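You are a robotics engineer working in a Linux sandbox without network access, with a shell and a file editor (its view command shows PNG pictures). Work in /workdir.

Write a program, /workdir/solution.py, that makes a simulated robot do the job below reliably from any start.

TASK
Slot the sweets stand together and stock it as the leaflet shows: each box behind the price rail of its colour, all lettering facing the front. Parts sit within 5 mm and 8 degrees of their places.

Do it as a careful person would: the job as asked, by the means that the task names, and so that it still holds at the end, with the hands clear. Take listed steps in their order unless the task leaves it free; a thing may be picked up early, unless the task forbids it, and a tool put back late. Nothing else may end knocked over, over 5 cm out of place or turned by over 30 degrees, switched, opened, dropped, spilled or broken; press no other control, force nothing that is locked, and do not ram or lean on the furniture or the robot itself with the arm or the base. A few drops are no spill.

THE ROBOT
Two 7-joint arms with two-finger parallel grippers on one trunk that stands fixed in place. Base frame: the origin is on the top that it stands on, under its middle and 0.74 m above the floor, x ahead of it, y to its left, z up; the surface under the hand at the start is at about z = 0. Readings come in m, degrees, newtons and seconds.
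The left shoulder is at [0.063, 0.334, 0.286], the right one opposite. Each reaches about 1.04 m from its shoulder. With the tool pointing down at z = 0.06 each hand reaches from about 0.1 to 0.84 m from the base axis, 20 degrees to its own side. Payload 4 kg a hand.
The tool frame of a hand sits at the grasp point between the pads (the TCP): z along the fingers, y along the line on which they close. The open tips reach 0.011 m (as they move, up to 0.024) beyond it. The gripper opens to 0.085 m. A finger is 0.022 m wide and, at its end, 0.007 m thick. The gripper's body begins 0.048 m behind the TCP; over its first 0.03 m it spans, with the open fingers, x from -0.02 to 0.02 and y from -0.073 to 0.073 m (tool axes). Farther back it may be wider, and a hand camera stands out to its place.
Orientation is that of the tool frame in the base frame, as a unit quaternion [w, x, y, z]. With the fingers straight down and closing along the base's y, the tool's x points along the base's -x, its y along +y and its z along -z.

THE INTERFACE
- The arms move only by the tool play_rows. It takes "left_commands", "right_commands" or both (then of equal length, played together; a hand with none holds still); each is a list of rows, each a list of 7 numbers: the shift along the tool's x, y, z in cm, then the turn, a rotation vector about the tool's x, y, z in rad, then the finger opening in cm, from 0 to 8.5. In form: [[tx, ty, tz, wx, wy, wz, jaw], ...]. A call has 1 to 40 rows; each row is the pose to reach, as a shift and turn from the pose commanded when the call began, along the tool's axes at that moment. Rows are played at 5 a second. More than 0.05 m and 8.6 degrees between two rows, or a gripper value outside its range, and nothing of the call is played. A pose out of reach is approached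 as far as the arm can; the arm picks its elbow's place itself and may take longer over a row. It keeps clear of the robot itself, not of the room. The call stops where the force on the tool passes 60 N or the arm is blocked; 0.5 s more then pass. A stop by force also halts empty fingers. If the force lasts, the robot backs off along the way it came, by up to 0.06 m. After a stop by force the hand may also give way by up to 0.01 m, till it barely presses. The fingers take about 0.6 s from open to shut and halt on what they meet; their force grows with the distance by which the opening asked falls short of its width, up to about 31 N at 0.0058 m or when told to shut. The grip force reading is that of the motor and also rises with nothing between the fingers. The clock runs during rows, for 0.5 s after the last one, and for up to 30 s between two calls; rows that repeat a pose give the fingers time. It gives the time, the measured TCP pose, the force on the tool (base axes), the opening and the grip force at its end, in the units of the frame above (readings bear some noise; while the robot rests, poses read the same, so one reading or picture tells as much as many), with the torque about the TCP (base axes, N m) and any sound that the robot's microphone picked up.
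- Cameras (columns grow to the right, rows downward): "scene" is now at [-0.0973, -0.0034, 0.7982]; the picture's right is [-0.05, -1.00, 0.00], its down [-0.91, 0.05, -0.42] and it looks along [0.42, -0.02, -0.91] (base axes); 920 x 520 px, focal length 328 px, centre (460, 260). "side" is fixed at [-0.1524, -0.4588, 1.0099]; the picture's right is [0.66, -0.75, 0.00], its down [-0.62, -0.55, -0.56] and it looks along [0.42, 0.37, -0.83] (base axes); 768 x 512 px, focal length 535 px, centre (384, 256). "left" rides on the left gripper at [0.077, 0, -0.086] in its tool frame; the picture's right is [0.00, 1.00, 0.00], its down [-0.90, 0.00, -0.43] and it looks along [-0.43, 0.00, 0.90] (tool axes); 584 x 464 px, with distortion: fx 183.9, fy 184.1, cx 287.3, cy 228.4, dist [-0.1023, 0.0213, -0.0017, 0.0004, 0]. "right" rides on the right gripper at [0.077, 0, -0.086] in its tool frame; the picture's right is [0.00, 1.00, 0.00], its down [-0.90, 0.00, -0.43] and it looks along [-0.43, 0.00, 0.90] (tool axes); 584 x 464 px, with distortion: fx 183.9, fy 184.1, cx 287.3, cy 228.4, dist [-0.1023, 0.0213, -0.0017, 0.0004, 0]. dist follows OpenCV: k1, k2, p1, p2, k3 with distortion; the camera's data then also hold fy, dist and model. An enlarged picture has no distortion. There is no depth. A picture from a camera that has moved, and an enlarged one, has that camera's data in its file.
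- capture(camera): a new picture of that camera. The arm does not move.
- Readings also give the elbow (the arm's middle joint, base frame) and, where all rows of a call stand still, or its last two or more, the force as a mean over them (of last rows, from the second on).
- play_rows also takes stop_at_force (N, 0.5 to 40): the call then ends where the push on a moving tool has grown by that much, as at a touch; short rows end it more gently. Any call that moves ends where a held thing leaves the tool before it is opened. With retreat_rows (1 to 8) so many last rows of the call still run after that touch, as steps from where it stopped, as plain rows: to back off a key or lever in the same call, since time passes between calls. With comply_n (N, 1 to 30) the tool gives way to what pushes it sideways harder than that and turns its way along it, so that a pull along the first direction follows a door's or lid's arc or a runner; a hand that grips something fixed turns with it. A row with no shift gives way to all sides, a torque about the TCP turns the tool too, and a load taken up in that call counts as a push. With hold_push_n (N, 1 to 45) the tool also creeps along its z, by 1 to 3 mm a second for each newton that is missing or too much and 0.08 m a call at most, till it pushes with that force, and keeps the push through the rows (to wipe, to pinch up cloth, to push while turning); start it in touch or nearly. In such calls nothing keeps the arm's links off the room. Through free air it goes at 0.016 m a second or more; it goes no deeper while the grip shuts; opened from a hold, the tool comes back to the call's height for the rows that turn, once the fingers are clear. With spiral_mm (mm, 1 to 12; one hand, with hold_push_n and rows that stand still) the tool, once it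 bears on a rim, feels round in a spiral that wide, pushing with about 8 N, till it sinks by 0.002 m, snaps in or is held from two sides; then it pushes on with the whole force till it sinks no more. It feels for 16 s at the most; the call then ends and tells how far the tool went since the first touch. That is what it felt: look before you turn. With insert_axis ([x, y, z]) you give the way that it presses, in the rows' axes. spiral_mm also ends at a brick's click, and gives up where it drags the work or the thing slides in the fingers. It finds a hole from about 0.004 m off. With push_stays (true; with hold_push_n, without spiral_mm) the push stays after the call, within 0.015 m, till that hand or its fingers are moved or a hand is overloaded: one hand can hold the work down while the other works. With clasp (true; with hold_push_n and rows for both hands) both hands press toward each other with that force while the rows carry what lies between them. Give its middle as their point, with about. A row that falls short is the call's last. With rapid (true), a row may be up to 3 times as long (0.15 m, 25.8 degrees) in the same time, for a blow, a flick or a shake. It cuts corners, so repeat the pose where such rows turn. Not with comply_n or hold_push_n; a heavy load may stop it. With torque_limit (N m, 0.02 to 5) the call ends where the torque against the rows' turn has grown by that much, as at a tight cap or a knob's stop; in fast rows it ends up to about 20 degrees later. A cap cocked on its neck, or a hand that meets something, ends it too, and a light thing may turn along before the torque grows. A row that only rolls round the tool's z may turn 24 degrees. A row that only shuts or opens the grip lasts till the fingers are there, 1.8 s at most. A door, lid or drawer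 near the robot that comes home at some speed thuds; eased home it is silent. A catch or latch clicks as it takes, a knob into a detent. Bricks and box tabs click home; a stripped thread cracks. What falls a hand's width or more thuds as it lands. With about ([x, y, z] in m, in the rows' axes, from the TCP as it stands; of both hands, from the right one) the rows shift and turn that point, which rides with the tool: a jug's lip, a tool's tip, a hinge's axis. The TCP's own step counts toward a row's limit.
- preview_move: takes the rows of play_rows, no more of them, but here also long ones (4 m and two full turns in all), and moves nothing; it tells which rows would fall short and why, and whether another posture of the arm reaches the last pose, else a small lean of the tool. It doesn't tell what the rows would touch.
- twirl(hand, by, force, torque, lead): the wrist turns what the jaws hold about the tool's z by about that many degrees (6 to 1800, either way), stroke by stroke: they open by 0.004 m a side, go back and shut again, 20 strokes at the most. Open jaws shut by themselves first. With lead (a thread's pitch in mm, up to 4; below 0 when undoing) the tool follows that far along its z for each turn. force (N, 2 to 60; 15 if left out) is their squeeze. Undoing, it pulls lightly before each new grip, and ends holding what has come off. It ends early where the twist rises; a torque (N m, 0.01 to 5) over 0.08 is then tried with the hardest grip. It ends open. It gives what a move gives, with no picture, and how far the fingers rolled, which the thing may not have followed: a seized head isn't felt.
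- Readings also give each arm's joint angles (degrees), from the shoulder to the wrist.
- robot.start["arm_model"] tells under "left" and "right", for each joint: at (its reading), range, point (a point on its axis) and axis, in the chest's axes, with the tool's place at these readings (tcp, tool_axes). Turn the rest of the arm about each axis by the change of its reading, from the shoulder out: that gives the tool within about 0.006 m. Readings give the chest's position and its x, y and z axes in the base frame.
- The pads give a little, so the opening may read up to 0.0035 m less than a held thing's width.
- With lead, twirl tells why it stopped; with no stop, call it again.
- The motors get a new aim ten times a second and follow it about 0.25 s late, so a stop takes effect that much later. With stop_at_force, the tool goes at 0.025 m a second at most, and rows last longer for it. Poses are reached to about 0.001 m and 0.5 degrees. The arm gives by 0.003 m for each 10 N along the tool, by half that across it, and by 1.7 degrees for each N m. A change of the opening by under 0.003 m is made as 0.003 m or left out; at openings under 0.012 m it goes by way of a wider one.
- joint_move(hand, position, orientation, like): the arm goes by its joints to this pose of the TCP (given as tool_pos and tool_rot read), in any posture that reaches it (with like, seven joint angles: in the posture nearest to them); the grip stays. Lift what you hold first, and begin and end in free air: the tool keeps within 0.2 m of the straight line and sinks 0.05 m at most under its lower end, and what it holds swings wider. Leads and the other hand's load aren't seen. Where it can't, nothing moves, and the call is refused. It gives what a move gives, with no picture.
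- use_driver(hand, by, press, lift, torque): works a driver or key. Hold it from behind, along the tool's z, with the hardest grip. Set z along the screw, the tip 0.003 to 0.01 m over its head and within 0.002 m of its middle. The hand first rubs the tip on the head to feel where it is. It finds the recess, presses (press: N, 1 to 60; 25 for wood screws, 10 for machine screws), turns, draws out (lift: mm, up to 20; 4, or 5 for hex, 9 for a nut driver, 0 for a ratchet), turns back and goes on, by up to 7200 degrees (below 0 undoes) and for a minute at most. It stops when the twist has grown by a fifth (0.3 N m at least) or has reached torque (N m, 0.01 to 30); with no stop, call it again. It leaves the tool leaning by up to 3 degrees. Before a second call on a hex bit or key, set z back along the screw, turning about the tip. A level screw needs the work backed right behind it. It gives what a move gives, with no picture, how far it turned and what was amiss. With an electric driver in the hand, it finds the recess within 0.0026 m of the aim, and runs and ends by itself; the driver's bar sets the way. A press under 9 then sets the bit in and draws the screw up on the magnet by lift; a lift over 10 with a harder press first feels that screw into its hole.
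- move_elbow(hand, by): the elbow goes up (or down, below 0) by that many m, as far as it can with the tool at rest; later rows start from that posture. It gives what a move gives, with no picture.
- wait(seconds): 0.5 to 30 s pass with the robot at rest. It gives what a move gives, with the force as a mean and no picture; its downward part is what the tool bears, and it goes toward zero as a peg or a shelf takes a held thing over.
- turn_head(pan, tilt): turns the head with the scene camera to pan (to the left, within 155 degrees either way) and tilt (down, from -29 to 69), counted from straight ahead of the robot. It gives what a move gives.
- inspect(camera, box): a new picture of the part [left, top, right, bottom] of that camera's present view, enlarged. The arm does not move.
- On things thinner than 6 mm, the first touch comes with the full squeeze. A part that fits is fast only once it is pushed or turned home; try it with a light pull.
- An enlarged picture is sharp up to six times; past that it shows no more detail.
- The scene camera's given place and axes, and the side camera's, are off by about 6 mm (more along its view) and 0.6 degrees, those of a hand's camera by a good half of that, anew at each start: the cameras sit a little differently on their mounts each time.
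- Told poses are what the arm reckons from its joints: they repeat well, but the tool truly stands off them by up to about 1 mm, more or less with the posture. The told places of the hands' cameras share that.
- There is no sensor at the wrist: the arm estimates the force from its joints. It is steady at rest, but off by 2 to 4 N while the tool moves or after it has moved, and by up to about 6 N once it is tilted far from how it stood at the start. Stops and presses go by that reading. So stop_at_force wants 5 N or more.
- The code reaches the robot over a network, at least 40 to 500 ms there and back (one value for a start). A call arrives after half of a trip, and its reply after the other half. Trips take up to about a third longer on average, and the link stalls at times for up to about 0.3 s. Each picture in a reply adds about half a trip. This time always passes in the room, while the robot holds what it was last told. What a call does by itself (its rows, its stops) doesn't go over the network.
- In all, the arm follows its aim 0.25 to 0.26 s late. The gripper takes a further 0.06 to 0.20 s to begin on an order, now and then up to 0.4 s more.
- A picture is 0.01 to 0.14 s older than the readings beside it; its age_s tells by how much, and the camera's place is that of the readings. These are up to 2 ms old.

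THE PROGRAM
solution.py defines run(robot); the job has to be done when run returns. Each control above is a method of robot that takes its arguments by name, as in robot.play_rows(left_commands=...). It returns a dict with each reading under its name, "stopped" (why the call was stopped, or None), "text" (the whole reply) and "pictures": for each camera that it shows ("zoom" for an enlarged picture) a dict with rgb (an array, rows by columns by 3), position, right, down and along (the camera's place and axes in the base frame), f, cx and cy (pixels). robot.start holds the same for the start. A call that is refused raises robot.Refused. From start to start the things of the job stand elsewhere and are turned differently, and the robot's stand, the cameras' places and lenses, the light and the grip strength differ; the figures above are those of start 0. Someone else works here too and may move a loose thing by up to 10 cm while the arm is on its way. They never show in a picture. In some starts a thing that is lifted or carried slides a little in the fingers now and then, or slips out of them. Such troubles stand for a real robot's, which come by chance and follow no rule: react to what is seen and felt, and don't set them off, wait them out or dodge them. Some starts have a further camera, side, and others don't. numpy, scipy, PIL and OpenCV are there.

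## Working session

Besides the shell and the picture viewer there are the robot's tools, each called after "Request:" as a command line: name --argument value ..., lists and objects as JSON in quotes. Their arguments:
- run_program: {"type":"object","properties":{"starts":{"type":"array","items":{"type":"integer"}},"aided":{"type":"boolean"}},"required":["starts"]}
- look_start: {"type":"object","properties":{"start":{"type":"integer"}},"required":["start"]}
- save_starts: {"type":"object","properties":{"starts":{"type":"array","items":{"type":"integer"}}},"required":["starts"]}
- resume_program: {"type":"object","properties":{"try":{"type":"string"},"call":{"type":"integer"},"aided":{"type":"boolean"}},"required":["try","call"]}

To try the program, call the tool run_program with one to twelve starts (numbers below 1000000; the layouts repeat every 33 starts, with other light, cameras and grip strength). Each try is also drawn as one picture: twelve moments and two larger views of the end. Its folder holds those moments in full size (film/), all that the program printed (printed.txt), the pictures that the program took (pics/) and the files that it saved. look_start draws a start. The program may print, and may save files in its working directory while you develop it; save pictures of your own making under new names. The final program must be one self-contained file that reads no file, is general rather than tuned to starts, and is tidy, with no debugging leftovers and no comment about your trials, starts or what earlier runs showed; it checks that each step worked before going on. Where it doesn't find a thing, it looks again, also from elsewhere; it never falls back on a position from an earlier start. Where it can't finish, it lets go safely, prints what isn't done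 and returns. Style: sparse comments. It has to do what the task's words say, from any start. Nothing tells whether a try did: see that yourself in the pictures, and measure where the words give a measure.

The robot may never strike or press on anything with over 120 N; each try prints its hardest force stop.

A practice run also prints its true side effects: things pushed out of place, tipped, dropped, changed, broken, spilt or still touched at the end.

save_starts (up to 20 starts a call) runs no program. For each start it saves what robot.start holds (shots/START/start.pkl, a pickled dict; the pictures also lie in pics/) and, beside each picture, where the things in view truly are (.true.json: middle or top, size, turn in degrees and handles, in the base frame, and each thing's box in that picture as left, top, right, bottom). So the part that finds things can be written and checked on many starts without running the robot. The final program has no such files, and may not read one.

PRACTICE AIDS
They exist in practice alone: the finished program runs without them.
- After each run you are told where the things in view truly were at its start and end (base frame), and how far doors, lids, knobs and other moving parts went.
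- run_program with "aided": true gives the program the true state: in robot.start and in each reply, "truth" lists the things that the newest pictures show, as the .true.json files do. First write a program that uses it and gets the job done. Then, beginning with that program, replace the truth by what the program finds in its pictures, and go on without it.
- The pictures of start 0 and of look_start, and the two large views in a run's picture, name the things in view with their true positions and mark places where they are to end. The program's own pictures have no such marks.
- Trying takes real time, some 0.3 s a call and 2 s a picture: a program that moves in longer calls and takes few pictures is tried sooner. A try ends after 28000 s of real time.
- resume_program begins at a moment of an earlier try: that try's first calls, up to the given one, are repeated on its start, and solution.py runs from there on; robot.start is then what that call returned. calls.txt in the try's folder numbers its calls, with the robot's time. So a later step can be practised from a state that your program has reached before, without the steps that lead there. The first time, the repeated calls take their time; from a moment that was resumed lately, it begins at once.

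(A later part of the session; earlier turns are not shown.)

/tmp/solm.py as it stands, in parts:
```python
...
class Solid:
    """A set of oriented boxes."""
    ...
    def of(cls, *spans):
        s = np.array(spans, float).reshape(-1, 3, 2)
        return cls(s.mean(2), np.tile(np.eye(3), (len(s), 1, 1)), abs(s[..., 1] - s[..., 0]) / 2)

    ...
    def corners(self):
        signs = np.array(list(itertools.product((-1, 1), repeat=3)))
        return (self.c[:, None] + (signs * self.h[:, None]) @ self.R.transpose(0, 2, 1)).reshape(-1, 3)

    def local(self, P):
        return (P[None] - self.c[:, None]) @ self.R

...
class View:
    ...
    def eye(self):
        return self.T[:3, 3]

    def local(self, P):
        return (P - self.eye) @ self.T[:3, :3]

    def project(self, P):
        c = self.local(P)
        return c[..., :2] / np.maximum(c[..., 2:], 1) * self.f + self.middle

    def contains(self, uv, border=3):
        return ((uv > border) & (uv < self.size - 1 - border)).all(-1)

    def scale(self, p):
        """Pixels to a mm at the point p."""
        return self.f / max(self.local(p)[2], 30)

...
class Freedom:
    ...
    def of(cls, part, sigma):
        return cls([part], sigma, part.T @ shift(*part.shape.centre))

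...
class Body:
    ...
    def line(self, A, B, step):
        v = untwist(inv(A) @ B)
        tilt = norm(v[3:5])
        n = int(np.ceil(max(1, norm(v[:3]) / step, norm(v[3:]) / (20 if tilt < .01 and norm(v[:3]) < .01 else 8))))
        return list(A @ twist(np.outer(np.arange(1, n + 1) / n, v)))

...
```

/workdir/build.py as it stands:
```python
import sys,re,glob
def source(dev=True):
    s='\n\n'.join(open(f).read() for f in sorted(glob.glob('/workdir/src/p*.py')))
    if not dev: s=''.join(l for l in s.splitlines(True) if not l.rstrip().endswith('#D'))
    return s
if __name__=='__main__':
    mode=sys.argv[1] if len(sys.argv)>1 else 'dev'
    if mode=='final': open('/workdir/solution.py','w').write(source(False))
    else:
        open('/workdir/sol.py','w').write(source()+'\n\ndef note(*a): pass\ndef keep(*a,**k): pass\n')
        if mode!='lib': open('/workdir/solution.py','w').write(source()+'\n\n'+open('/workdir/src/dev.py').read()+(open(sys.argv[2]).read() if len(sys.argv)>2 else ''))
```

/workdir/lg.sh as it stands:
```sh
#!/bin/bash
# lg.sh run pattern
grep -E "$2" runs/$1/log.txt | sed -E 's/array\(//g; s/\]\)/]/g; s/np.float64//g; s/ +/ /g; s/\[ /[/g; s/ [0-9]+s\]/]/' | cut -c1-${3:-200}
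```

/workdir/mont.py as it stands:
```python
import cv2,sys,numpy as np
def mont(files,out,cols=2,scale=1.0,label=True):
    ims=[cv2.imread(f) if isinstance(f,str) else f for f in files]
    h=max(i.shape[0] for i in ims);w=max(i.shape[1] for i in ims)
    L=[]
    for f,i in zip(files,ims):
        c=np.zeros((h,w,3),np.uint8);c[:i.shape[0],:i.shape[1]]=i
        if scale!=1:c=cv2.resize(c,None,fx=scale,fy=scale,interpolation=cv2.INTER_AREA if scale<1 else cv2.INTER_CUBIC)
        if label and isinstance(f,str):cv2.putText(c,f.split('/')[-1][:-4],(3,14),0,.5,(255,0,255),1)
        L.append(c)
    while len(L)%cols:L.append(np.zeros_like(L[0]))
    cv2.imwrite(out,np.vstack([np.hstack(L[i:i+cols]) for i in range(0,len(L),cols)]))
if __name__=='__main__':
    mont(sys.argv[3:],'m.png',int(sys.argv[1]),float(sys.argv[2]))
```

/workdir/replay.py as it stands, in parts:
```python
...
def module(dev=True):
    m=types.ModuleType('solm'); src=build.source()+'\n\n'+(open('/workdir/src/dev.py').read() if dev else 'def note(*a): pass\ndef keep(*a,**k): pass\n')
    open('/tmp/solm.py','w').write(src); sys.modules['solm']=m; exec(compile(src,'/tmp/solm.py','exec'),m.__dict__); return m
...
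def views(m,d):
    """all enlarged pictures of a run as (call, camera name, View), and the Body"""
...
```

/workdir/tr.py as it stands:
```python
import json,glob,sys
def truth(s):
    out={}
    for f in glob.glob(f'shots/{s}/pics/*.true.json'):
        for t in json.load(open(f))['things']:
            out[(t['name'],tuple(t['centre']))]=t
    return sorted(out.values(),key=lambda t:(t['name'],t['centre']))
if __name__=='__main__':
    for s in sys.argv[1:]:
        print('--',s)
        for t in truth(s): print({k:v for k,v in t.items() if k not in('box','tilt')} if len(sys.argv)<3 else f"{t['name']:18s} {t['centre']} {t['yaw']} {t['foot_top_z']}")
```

View /workdir/m.png

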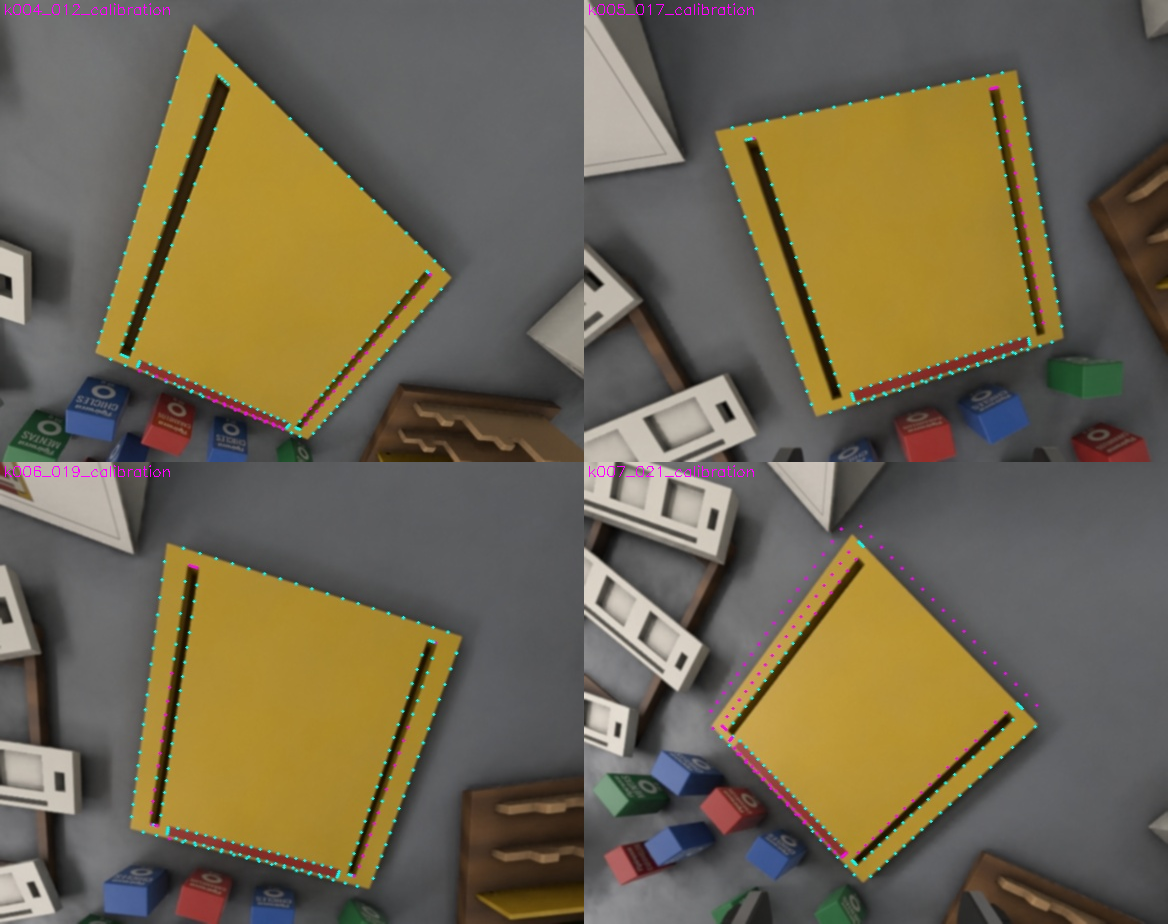

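```bash
cd /workdir && python3 mont.py 2 1.0 runs/009_start2/k02[3589]_*; awk -F'[][ ]' '$2>=76 && $2<=87' runs/009_start2/log.txt | sed -E 's/array\(//g; s/\]\)/]/g; s/np.float64//g; s/ +/ /g; s/\[ /[/g; s/ [0-9]+s\]/]/' | cut -c1-260; grep calibration runs/009_start2/log.txt | cut -c1-130;  awk -F'[][ ]' '$2>=301 && $2<=314' runs/009_start1/log.txt | sed -E 's/array\(//g; s/\]\)/]/g; s/np.float64//g; s/ +/ /g; s/\[ /[/g; s/ [0-9]+s\]/]/' | cut -c1-200
```

```text
[79 170s] witness scene [0.45 0.49 129.6 ]
[79 170s] sight whole [0.68 -1.66 -0.69 -0.01 0.04 0.02] play [-0.03 0.15 -0.92 -0.01 -0.19 0.05] leans [0.15 4.17] spare -3.0 error [-18.68 2.68 61.11 -0.08 0.14 -0.18]
[79 170s] keep 23 sight [1. 84.4 0.36 62.85]
[79 170s] keep 24 sight [0.7 105. 0.77 224.97]
[80 174s] align [-0.95 0.23 0.21]
[81 176s] align [0.08 -0.2 -0.33]
[82 178s] entered [-0.92 -0.92 15.33 -2.11 0.16 -0.26] lag 0.3 [-2.6 0.3 -1.1]
[83 182s] resync [0.91 0.02 -2.51 0.15 -0.16 0.1 ]
[83 182s] pushed [-0.8 1.04 1.71 -0.16 0.15 -0.1 ] [-1.6 2.7 3.9]
[87 185s] witness scene [0.76 0.64 179.52]
[87 185s] sight whole [-0.38 4.76 0.1 0.03 0.01 -0.02] play [-0.24 1.15 0.31 -0.09 -0.02 -0.07] leans [-0.05 3.32] spare -2.8 error [-0.53 0.54 -0.37 -0.14 -0.01 0.01]
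[87 185s] keep 25 sight [0.7 100.1 0.54 104.34]
[87 185s] keep 26 sight [1. 167.2 0.66 181.43]
[87 185s] PLACED lowest shelf [-0.53 0.54 -0.37 -0.14 -0.01 0.01] 0.86
[87 185s] plan middle shelf right cost 1.7 at [126. 171. 2. -1. -1. 106.] G [0. 0. 22.] [0. 0. -1.] [0. 1. 0.] 70 0 25 
[8 16s 37s] keep 2 calibration [  0.98 166.51]
[10 21s 50s] keep 3 calibration [  0.89 154.23]
[12 27s 63s] keep 4 calibration [  0.82 147.41]
[12 27s 63s] calibration left [ 0.56  0.43  2.68  0.31  0.17 -0.21] [ 416.1  -138.76    0.06    0.06    0.01    0.09] [array([-0.0
[17 40s 90s] keep 5 calibration [  0.95 154.15]
[19 46s 104s] keep 6 calibration [  0.78 132.21]
[21 50s 113s] keep 7 calibration [  0.74 134.66]
[21 50s 113s] calibration right [ 0.7   0.93 -3.88  0.41  0.    0.01] [ 416.35 -140.5    -0.06   -0.      0.01    0.14] [array([-0
[301 513s] plan middle green box left cost 6.9 at [177. -336. 1. 0. 0. 17.] G [6. 0. 56.] [-0.26 0. -0.97] [1. 0. -0.3] 54 0 25 
[303 514s] track green box [0.99 57.13] [-0.22 1.1 0.24 0.11 0.03 -0.25]
[303 514s] track green box [0.88 50.65] [-0.11 -0.05 0.22 0.08 -0.16 -0.27]
[303 514s] keep 70 pick None
[307 519s] gripped 39.6 [-2.8 0.4 -0.2] [-0.14 -0.18 -0.78 -0.07 -0.11 -0.04]
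[309 522s] route left 50 1 0 [68. 40. 0. 71. 16. 64. 106.] joints
[309 522s] REFUSED joint_move it found no way there; nothing moved
[309 522s] SETBACK joint_move was refused: it found no way there; nothing moved
[309 522s] route left 0 1 0 [73. 61. 1. 43. -16. 77. -85.] rows 3
[312 527s] resync [0.13 0.52 -1.9 -0.05 -0. 0.08]
[314 530s] plan middle green box left cost 7.5 at [176. -335. 1. 0. 0. 16.] G [6. 0. 56.] [-0.26 0. -0.97] [1. 0. -0.3] 54 0 25 
```

View /workdir/m.png

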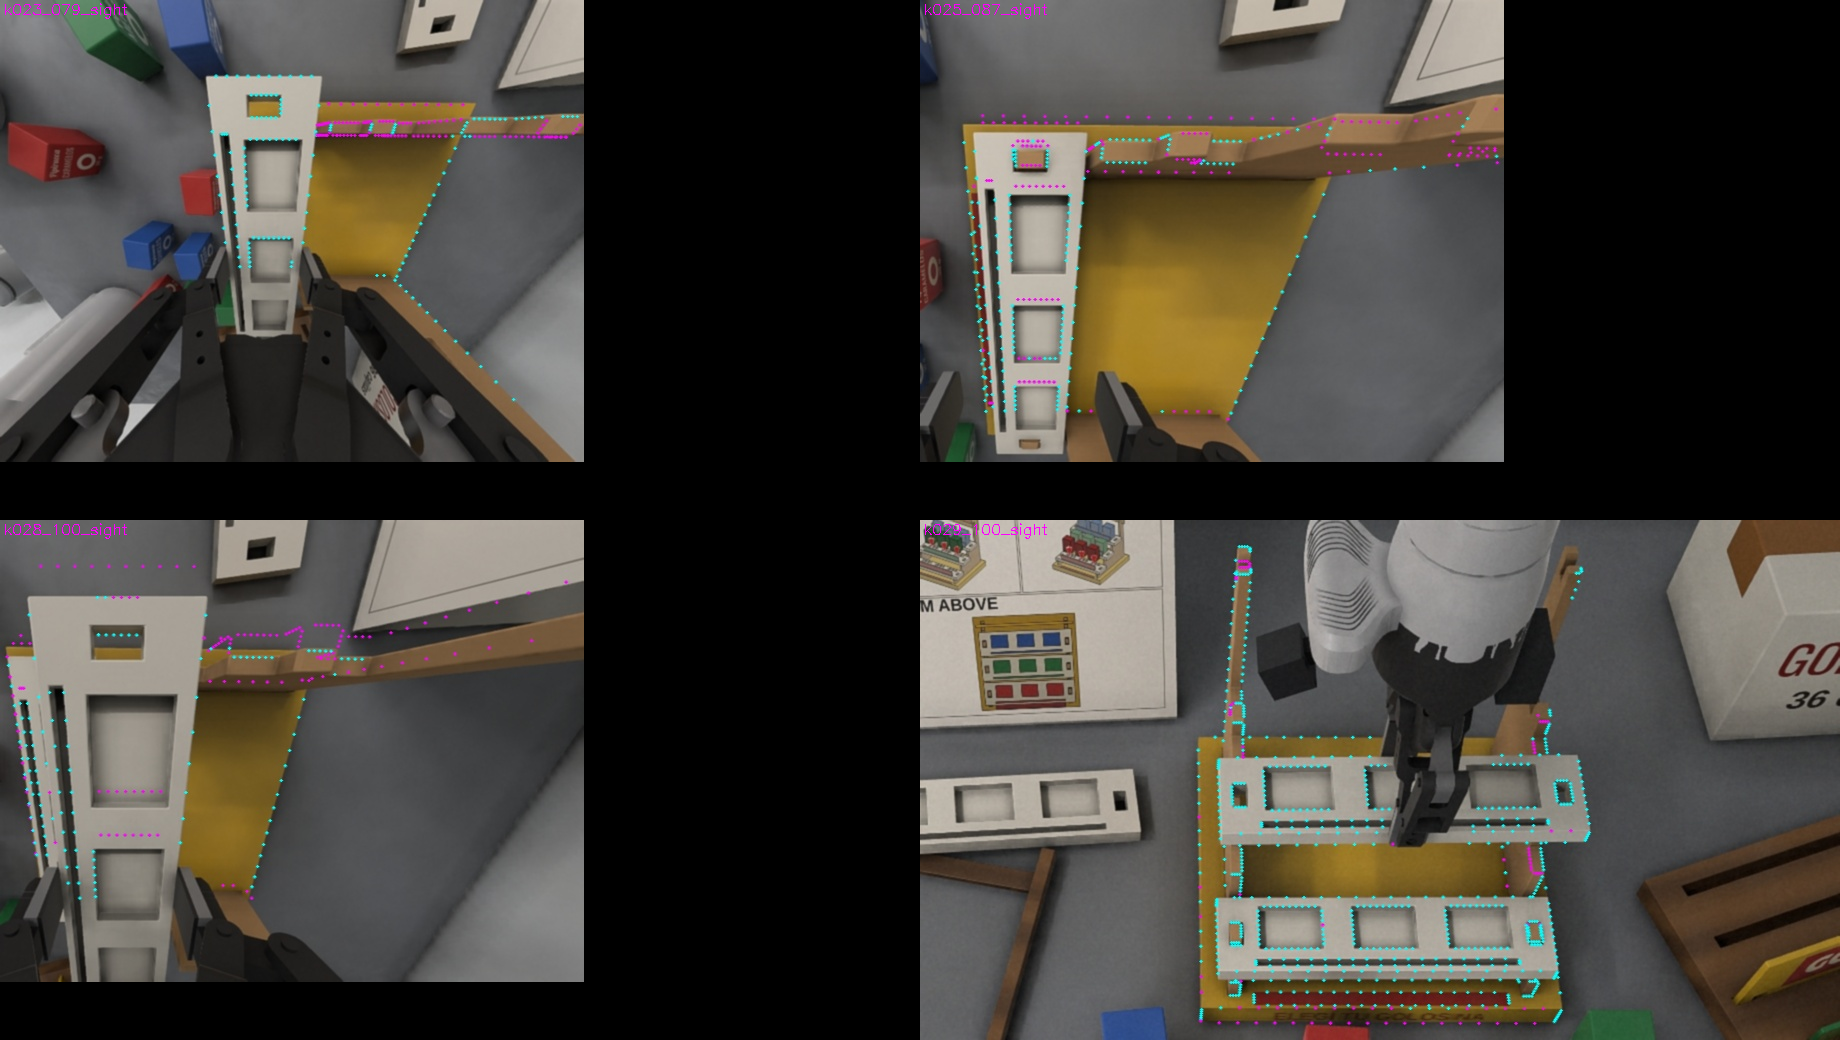

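```bash
cd /workdir && cat t_mast.py | head -40; cat t_plan.py; ls shots/0 shots/0/pics; for s in 10 12 16 1; do echo $s; ./lg.sh 009_start$s "found|SETBACK|stop:|text:|REFUSED|width|out of|ASIDE" 150 | awk -F'[][ ]' '$2>40' | grep -v "no way there" | head; done
```

```text
import replay,sys,os,cv2,numpy as np
from mont import mont
m=replay.module(False); ims=[]
for d in ('runs/007_start0','runs/007_start4'):
  V,body=replay.views(m,d)
  for n,c,v in V:
    if c=='scene': continue
    uv=v.project(np.array([40.,0,60]))
    if not v.contains(uv,20) or v.local(np.array([40.,0,60]))[2]<50: continue
    im=np.clip(v.rgb[...,::-1]*130,0,255).astype(np.uint8)
    for s in m.MAST[:8]:
        cv2.circle(im,tuple(np.int32(v.project(s[:3]))),int(s[3]*v.scale(s[:3])),(0,255,0),1)
    r=int(130*v.scale(np.array([40.,0,60]))); x0,y0=np.int32(uv)-r
    im=cv2.copyMakeBorder(im,600,600,600,600,0)[y0+600:y0+600+2*r,x0+600:x0+600+2*r]
    ims.append(cv2.resize(im,(480,480),interpolation=cv2.INTER_CUBIC)); print(d,n,c,v.eye.round())
mont(ims,'m.png',3)
import pickle,sys,time,numpy as np
import sol
from sol import *
from tr import truth
np.set_printoptions(suppress=True,precision=1,linewidth=200)
bases=pickle.load(open('bases.pkl','rb'))
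NAMES={'stepped side':('side','tan'),'white shelf':('shelf','white'),'gum box':('box','blue'),'mint box':('box','green'),'toffee box':('box','red'),
 'blue price rail':('rail','blue'),'green price rail':('rail','green'),'red price rail':('rail','red')}
def world(s):
    st=pickle.load(open(f'shots/{s}/start.pkl','rb'))
    job=Job(type('R',(),{'start':st}))
    tt=truth(s)
    sides=[t for t in tt if t['name']=='stepped side']
    job.base=Part('base','yellow',flat(*bases[s][:2,3],0,0))
    for t in tt:
        k,c=NAMES[t['name']]
        yaw=t['yaw']+(0 if k=='side' else 90)
        T=flat(*(1000*np.array(t['centre'])),yaw)
        if k=='shelf' and t['tilt']>2: T=T@turn(Y,t['tilt']*(1 if s%2 else -1))
        job.parts.append(Part(k,c,T@shift(*-SHAPES[k].centre)))
    g=[p for p in job.parts if (p.kind,p.colour)==('rail','green')][0]
    job.rack=flat(*apply(g.T,(44,0,0))[:2],0,heading(g.T))
    job.parts.append(Part('header','yellow',job.rack@shift(z=6)))
    job.seats=leaflet(job.base)
    return job
def put(arm,q):
    arm.q=np.array(q,float); arm.T=arm.aim=arm.kin.forward(q)[0][0]
    if arm.held: arm.held.T=arm.T@arm.grip
def go(job,arm,q,stat):
    if abs(arm.q-q).max()<3: return
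    room=job.room(arm)
    rise,ps,sink=route(arm,room,q)
    if rise: put(arm,arm.kin.solve(shift(z=rise)@arm.T,arm.q)[0][0])
    rows=glide(arm,room,ps)
    stat.append(len(rows)*.2+.6 if rows else abs(arm.q-q).max()/18+len(ps))
    put(arm,q)
if __name__=='__main__':
  for s in map(int,sys.argv[1:]):
    job=world(s); stat=[]; out=[]; t0=time.time()
    for a in job.body.arms: put(a,a.rest())
    todo=list(job.seats)
    while todo:
        seat=todo.pop(0)
        if not [p for p in job.loose() if (p.kind,p.colour)==(seat.kind,seat.colour)]: continue
        try:
            plan=job.plan(seat,set()); arm,part,lean=plan.arm,plan.part,plan.rest
            o=job.body.other(arm); go(job,o,o.rest(lean),stat)
            arm.width=arm.jaw=plan.opening; go(job,arm,plan.pick,stat); job.vacated.append((part.kind,part.T))
            arm.held,arm.grip=part,inv(plan.grasp.G); arm.width=arm.jaw=plan.grasp.width; put(arm,arm.q)
            go(job,arm,plan.place,stat)
            arm.held=None; part.T=plan.goal
            tilt=np.degrees(np.arccos(-plan.grasp.G[2,2]))
            out.append('%s%s%.0f'%(part.kind[:2],arm.name[0].upper(),plan.cost)+('/t%.0f'%tilt if tilt>1 else '')+('/y%.0f'%plan.grasp.G[1,3] if abs(plan.grasp.G[1,3])>15 else '')+('/X' if part.kind=='box' and plan.grasp.width<35 else '')+('/l' if lean>30 else ''))
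            if not plan.final:
                out[-1]+='->%s'%part.T[:2,3].round(); todo.insert(0,seat)
                if len(out)>26: break
                continue
        except Setback as e:
            for a in job.body.arms: a.held=None
            part=[p for p in job.loose() if (p.kind,p.colour)==(seat.kind,seat.colour)][0]
            out.append(f'FAIL[{seat.name}: {e} {part.T[:2,3]}]'); part.T=seat.goal()
        part.seat,seat.part=seat,part
    print(s,'cpu %.0f travel %.0f'%(time.time()-t0,sum(stat)),' '.join(out),flush=True)
shots/0:
pics
start.pkl

shots/0/pics:
000_left.json
000_left.png
000_left.true.json
000_right.json
000_right.png
000_right.true.json
000_scene.json
000_scene.png
000_scene.true.json
000_side.json
000_side.png
000_side.true.json
10
[45 91s] SETBACK the left side does not sit in its place
12
[45 97s] SETBACK the left side does not sit in its place
[63 120s] SETBACK the left side does not sit in its place
16
1
[422 689s] stop: play_rows stopped in row 7 (left hand): the force on the tool changed by as much as was asked; the commanded pose now lies on the row
```

```bash
cd /workdir && for s in 10 12 16 1; do echo $s; grep -c plan runs/009_start$s/log.txt; ./lg.sh 009_start$s "track" 150 | sed -E 's/.*track ([a-z]+ [a-z]+) \[ *([0-9.]+) .*\] \[(.*)\]/\1 \2 \3/' | awk '{d=sqrt($4*$4+$5*$5); if ($3<0.7 || d>4) print}' | head -8; ./lg.sh 009_start$s "sight whole" 250 | sed -E 's/^(\[[0-9]+).*play \[([^]]*)\].*/\1 \2/' | awk '{if (sqrt($2*$2+$4*$4)>2.5 || $6>2 || $6<-2) print "   play", $0}'; done; ./lg.sh 009_start16 "plan.*blue box|found" 120 | tail -5; ./lg.sh 008_start16 "plan.*blue box|track blue box" 120 | tail -3; grep -il "someone\|slid\|slip" runs/009_*/*.txt; cat runs/009_start10/printed.txt | head; ls runs/009_start10 | grep -v "^k"
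```

```text
10
19
red rail 1. 4.42 0.81 0.14 -0.01 -0.19 -0.05
   play [45 -0. 0.13 -3.19 -0.07 0.25 -0.12
   play [198 -0.33 -0.77 -0.7 0.28 -4.01 -0.09
   play [246 -0.89 0.19 2.54 0.01 -0.64 -0.03
   play [282 -0.64 0.39 4.15 -0.03 -2.44 -0.01
   play [288 -1.65 -0.27 2.43 -0.21 -0.66 -1.26
   play [355 -1.27 0.39 2.56 -0.05 -0.05 -0.01
   play [396 0.29 -0.09 2.86 0.07 0.52 -0.03
12
22
white shelf 1. 2.81 3.83 -0.97 5.02 -2.27 0.42
green rail 0.81 1.65 7.6 -0.09 0.02 -0.92 -0.4 
red rail 0.97 1.86 4.07 -0.42 -0.08 0.33 0.15
green rail 0.89 4.89 0.7 -0.2 -0.03 -0.68 0.4 
green box 1. -2.81 -2.89 1.22 0.06 -0.02 -1.29
blue box 0.82 3.52 3.39 0.37 0.08 -0.04 2.66
green box 1. -3.71 2.12 1.55 0.04 0.03 1.81
red box 1. -4.25 2.26 1.36 -0.05 -0.02 -0.83
   play [45 -0.43 0.14 -2.68 0.42 0.37 -0.14
   play [55 -1.11 -0.95 -2.64 0.09 -0.7 0.29
   play [63 -0.13 -0.05 -2.84 -0.28 0.2 -0.07
   play [219 -0.82 0.01 -1.6 0.11 -5.11 -0.1 
   play [252 2.43 -1.16 -1.52 0.11 -0.72 -0.04
   play [271 -0.48 -1.02 4.97 0.04 -2.14 -0. 
   play [277 -1.11 -0.29 2.3 0.01 -0.98 -0.21
   play [288 -0.58 -0.64 2.68 -0.08 -0.59 -0.01
   play [328 0.3 -0.94 3.73 0.05 -2.2 0.04
   play [334 -1.46 0.13 2.27 0.53 -0.91 -0.16
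   play [344 0.35 -0.93 3.6 0. -2.58 -0.08
   play [350 1.46 0.6 2.16 -0.14 0.66 -0.36
   play [360 -0.9 -0.88 3.5 0.06 -2.7 0. 
   play [378 -0.7 -0.65 5.19 0.04 -2.23 -0.06
   play [395 -0.59 -0.91 4.69 -0.08 -2.26 -0.05
   play [401 -1.45 0.3 2.38 -0.2 -0.44 0.55
   play [413 1.03 -0.57 4.29 0.05 -2.33 0.02
   play [419 1.29 -0.08 2.46 0.18 0.29 -0.15
16
18
red box 0.61 -3.05 -0.31 -0.27 0.06 -0.05 -0.4 
   play [176 -0.18 -0.04 -0.51 -0.04 -3.65 -0.18
   play [244 -0.57 0.75 3.82 -0.06 -1.16 -0.01
   play [263 -0.62 0.86 4.21 -0.1 -2.19 -0.1 
   play [280 -0.42 0.63 2.88 -0.01 -2.74 0.09
   play [317 -0.68 0.58 3.25 -0.03 -2.71 0.04
   play [323 1.47 0.32 2.83 0.16 0.73 -0.2 
   play [335 -1.53 1.14 4.46 -0.09 -2.33 0.04
   play [351 -0.23 0.81 4.2 -0. -2.47 0.06
   play [376 -0.27 -0.15 2.7 0.52 -0.01 0.02
1
25
blue rail 0.91 -0.87 9.55 0.31 -0.03 0.78 0.06
   play [177 -0.15 0.44 -0.84 0.18 -4.95 0.13
   play [231 0.07 1.09 4.49 -0.08 -2.67 0.1 
   play [237 1.05 0.13 2.86 -0.21 1.25 0.05
   play [283 0.07 1.01 3.89 0.04 -2.45 0.1 
   play [289 -1.56 0.32 2.47 -0.16 -0.76 -0.14
[25 53s] found blue box [252.7 275.9 -0.2 -0. -0. 8. ] 34
[25 53s] found blue box [157.8 162.8 -0. -0. -0. -3.4] 19
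[214 366s] plan left blue box right cost 6.9 at [158. 163. -0. -0. -0. -3.] G [-6. 0. 56.] [0.26 0. -0.97] [-1. 0. -0.3]
[232 397s] plan middle blue box right cost 3.6 at [253. 276. -0. -0. -0. 8.] G [0. 0. 56.] [0. 0. -1.] [-1. 0. 0.] 54 0 
[250 422s] plan right blue box right cost 4.1 at [255. 131. 0. -0. 0. 20.] G [0. 0. 56.] [0. 0. -1.] [-1. 0. 0.] 54 0 25
[260 384s] plan left blue box right cost 6.9 at [157. 163. -0. 0. -0. -3.] G [-6. 0. 56.] [0.26 0. -0.97] [-1. 0. -0.3] 
[265 396s] track blue box [0.02 1.18] [-5.69 6.75 -0.01 0.01 0. 0.98]
[265 396s] track blue box [0.79 20.83] [3.78 -1.75 -0.03 -0.03 -0. -1.55]
runs/009_start2/log.txt
sim 619 s, real 1500 s, cpu 50
calls.txt
film
film.png
log.txt
pics
printed.txt
replies.pkl
solution.py
```

```bash
cd /workdir && cat > t_mast.py <<'E'
import replay,sys,os,cv2,numpy as np,pickle
from mont import mont
m=replay.module(False); ims=[]; keepv=[]
for d in ('runs/009_start1','runs/009_start2','runs/009_start10','runs/009_start12'):
  V,body=replay.views(m,d)
  for n,c,v in V:
    p=np.array([30.,0,60])
    if c=='scene': continue
    uv=v.project(p)
    if not v.contains(uv,50) or v.local(p)[2]<50: continue
    im=np.clip(v.rgb[...,::-1]*170,0,255).astype(np.uint8)
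    keepv.append((d,n,v)); print(len(keepv)-1,d,n,c,v.eye.round(),round(v.scale(p),2))
    r=int(130*v.scale(p)); x0,y0=np.int32(uv)-r
    im=cv2.copyMakeBorder(im,600,600,600,600,0)[y0+600:y0+600+2*r,x0+600:x0+600+2*r]
    ims.append(cv2.resize(im,(360,360),interpolation=cv2.INTER_CUBIC))
mont(ims[:16],'m.png',4)
E
python3 t_mast.py
```

```text
0 runs/009_start1 84 left [ 276. -266.  208.] 0.65
1 runs/009_start2 351 right [ 349. -598.  170.] 0.32
```

```bash
cd /workdir && cp m.png m1.png && python3 mont.py 2 1.3 runs/009_start12/k*_{378,395,401,413}_sight.jpg
```

```text
(no output)
```

View /workdir/m.png

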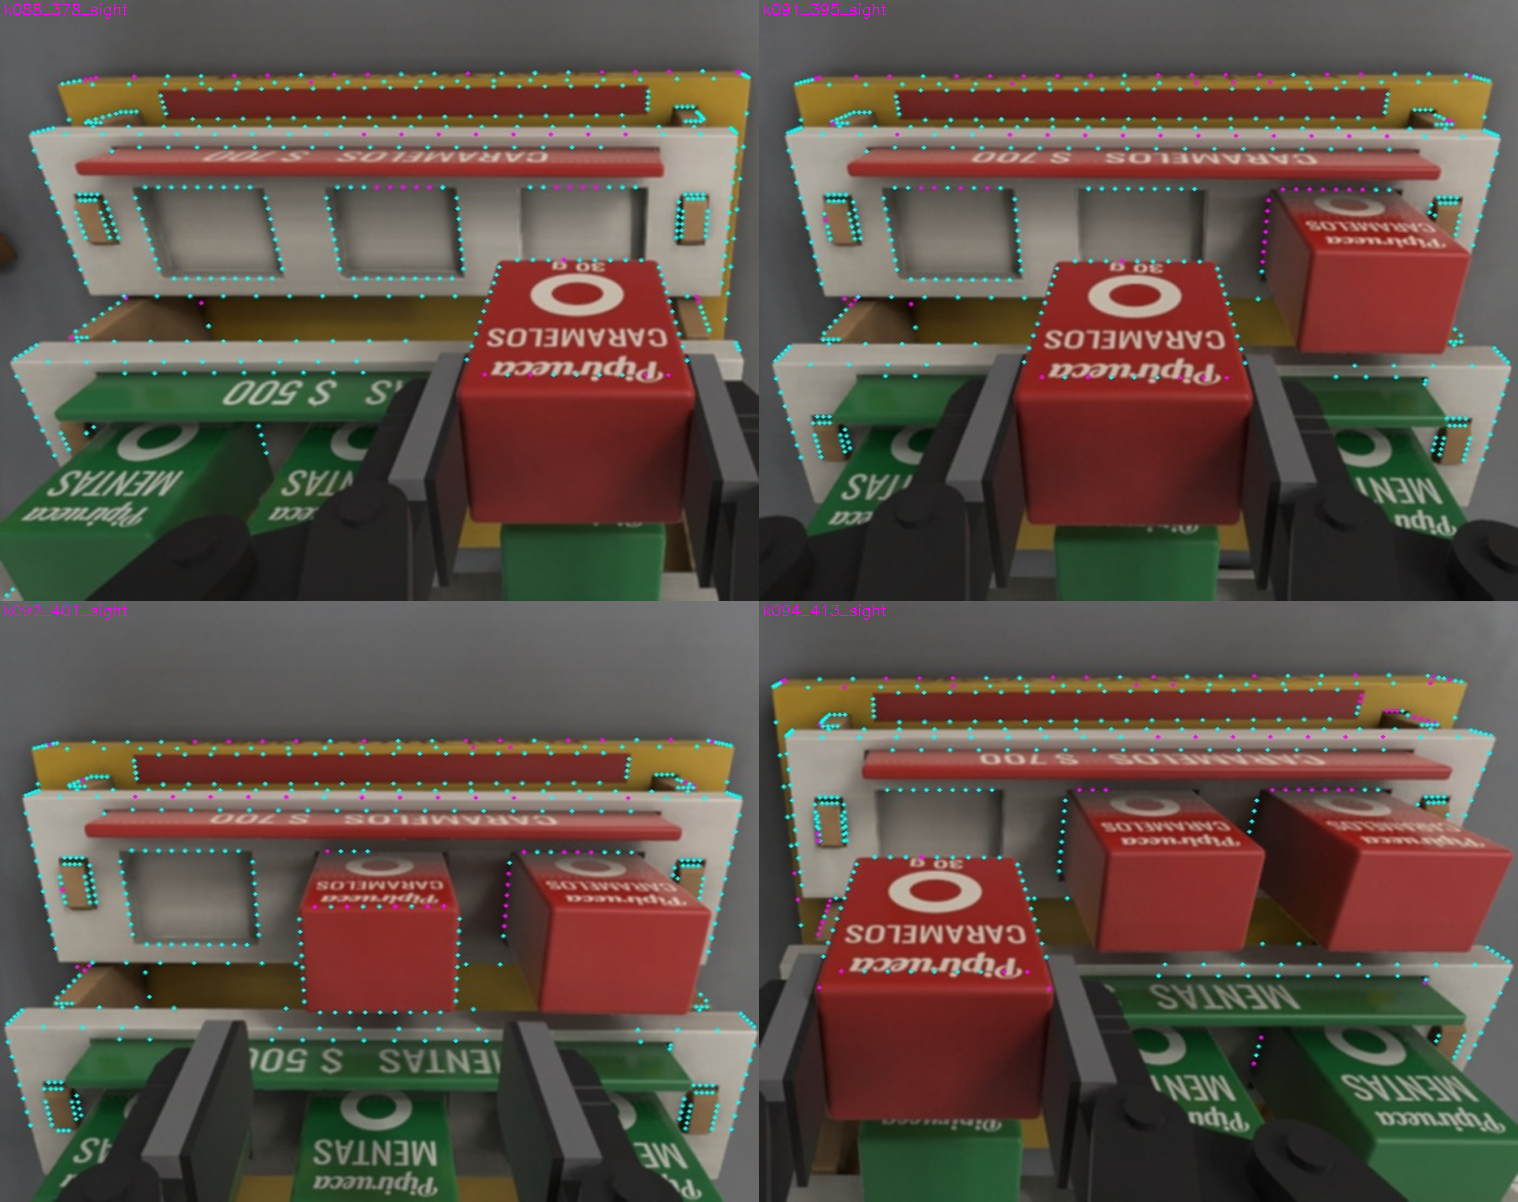

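```bash
cd /workdir && cat > t_mast.py <<'E'
import replay,sys,os,cv2,numpy as np,pickle
from mont import mont
m=replay.module(False); ims=[]
for d in ('runs/009_start1','runs/007_start0','runs/007_start4','runs/008_start2'):
  V,body=replay.views(m,d)
  for n,c,v in V:
    p=np.array([30.,0,60])
    uv=v.project(p)
    if c=='scene' or not v.contains(uv,20) or v.local(p)[2]<50: continue
    im=np.clip(v.rgb[...,::-1]**.6*200,0,255).astype(np.uint8)
    print(d,n,c,v.eye.round(),round(v.scale(p),2))
    r=int(130*v.scale(p)); x0,y0=np.int32(uv)-r; k=480/2/r
    im=cv2.resize(cv2.copyMakeBorder(im,600,600,600,600,0)[y0+600:y0+600+2*r,x0+600:x0+600+2*r],(480,480),interpolation=cv2.INTER_CUBIC)
    S=m.Solid.of((-100,68,-30,30,75,105))
    C=S.corners(); U=(v.project(C)-(x0,y0)+.5)*k
    for i in range(8):
        for b in (1,2,4):
            if not i&b: cv2.line(im,tuple(np.int32(U[i])),tuple(np.int32(U[i|b])),(0,255,0),1)
    a=np.linspace(0,6.3,40)
    for rr,z in ((50,0),): cv2.polylines(im,[np.int32((v.project(np.c_[rr*np.cos(a),rr*np.sin(a),z+0*a])-(x0,y0)+.5)*k)],1,(0,0,255))
    ims.append(im)
mont(ims[:6],'m.png',3)
E
python3 t_mast.py
```

```text
runs/009_start1 14 left [188. 205. 475.] 0.57
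runs/009_start1 84 left [ 276. -266.  208.] 0.65
runs/007_start0 13 left [146. 329. 474.] 0.6
runs/007_start4 29 right [ 217. -229.  473.] 0.61
runs/008_start2 14 left [220. 244. 475.] 0.54
```

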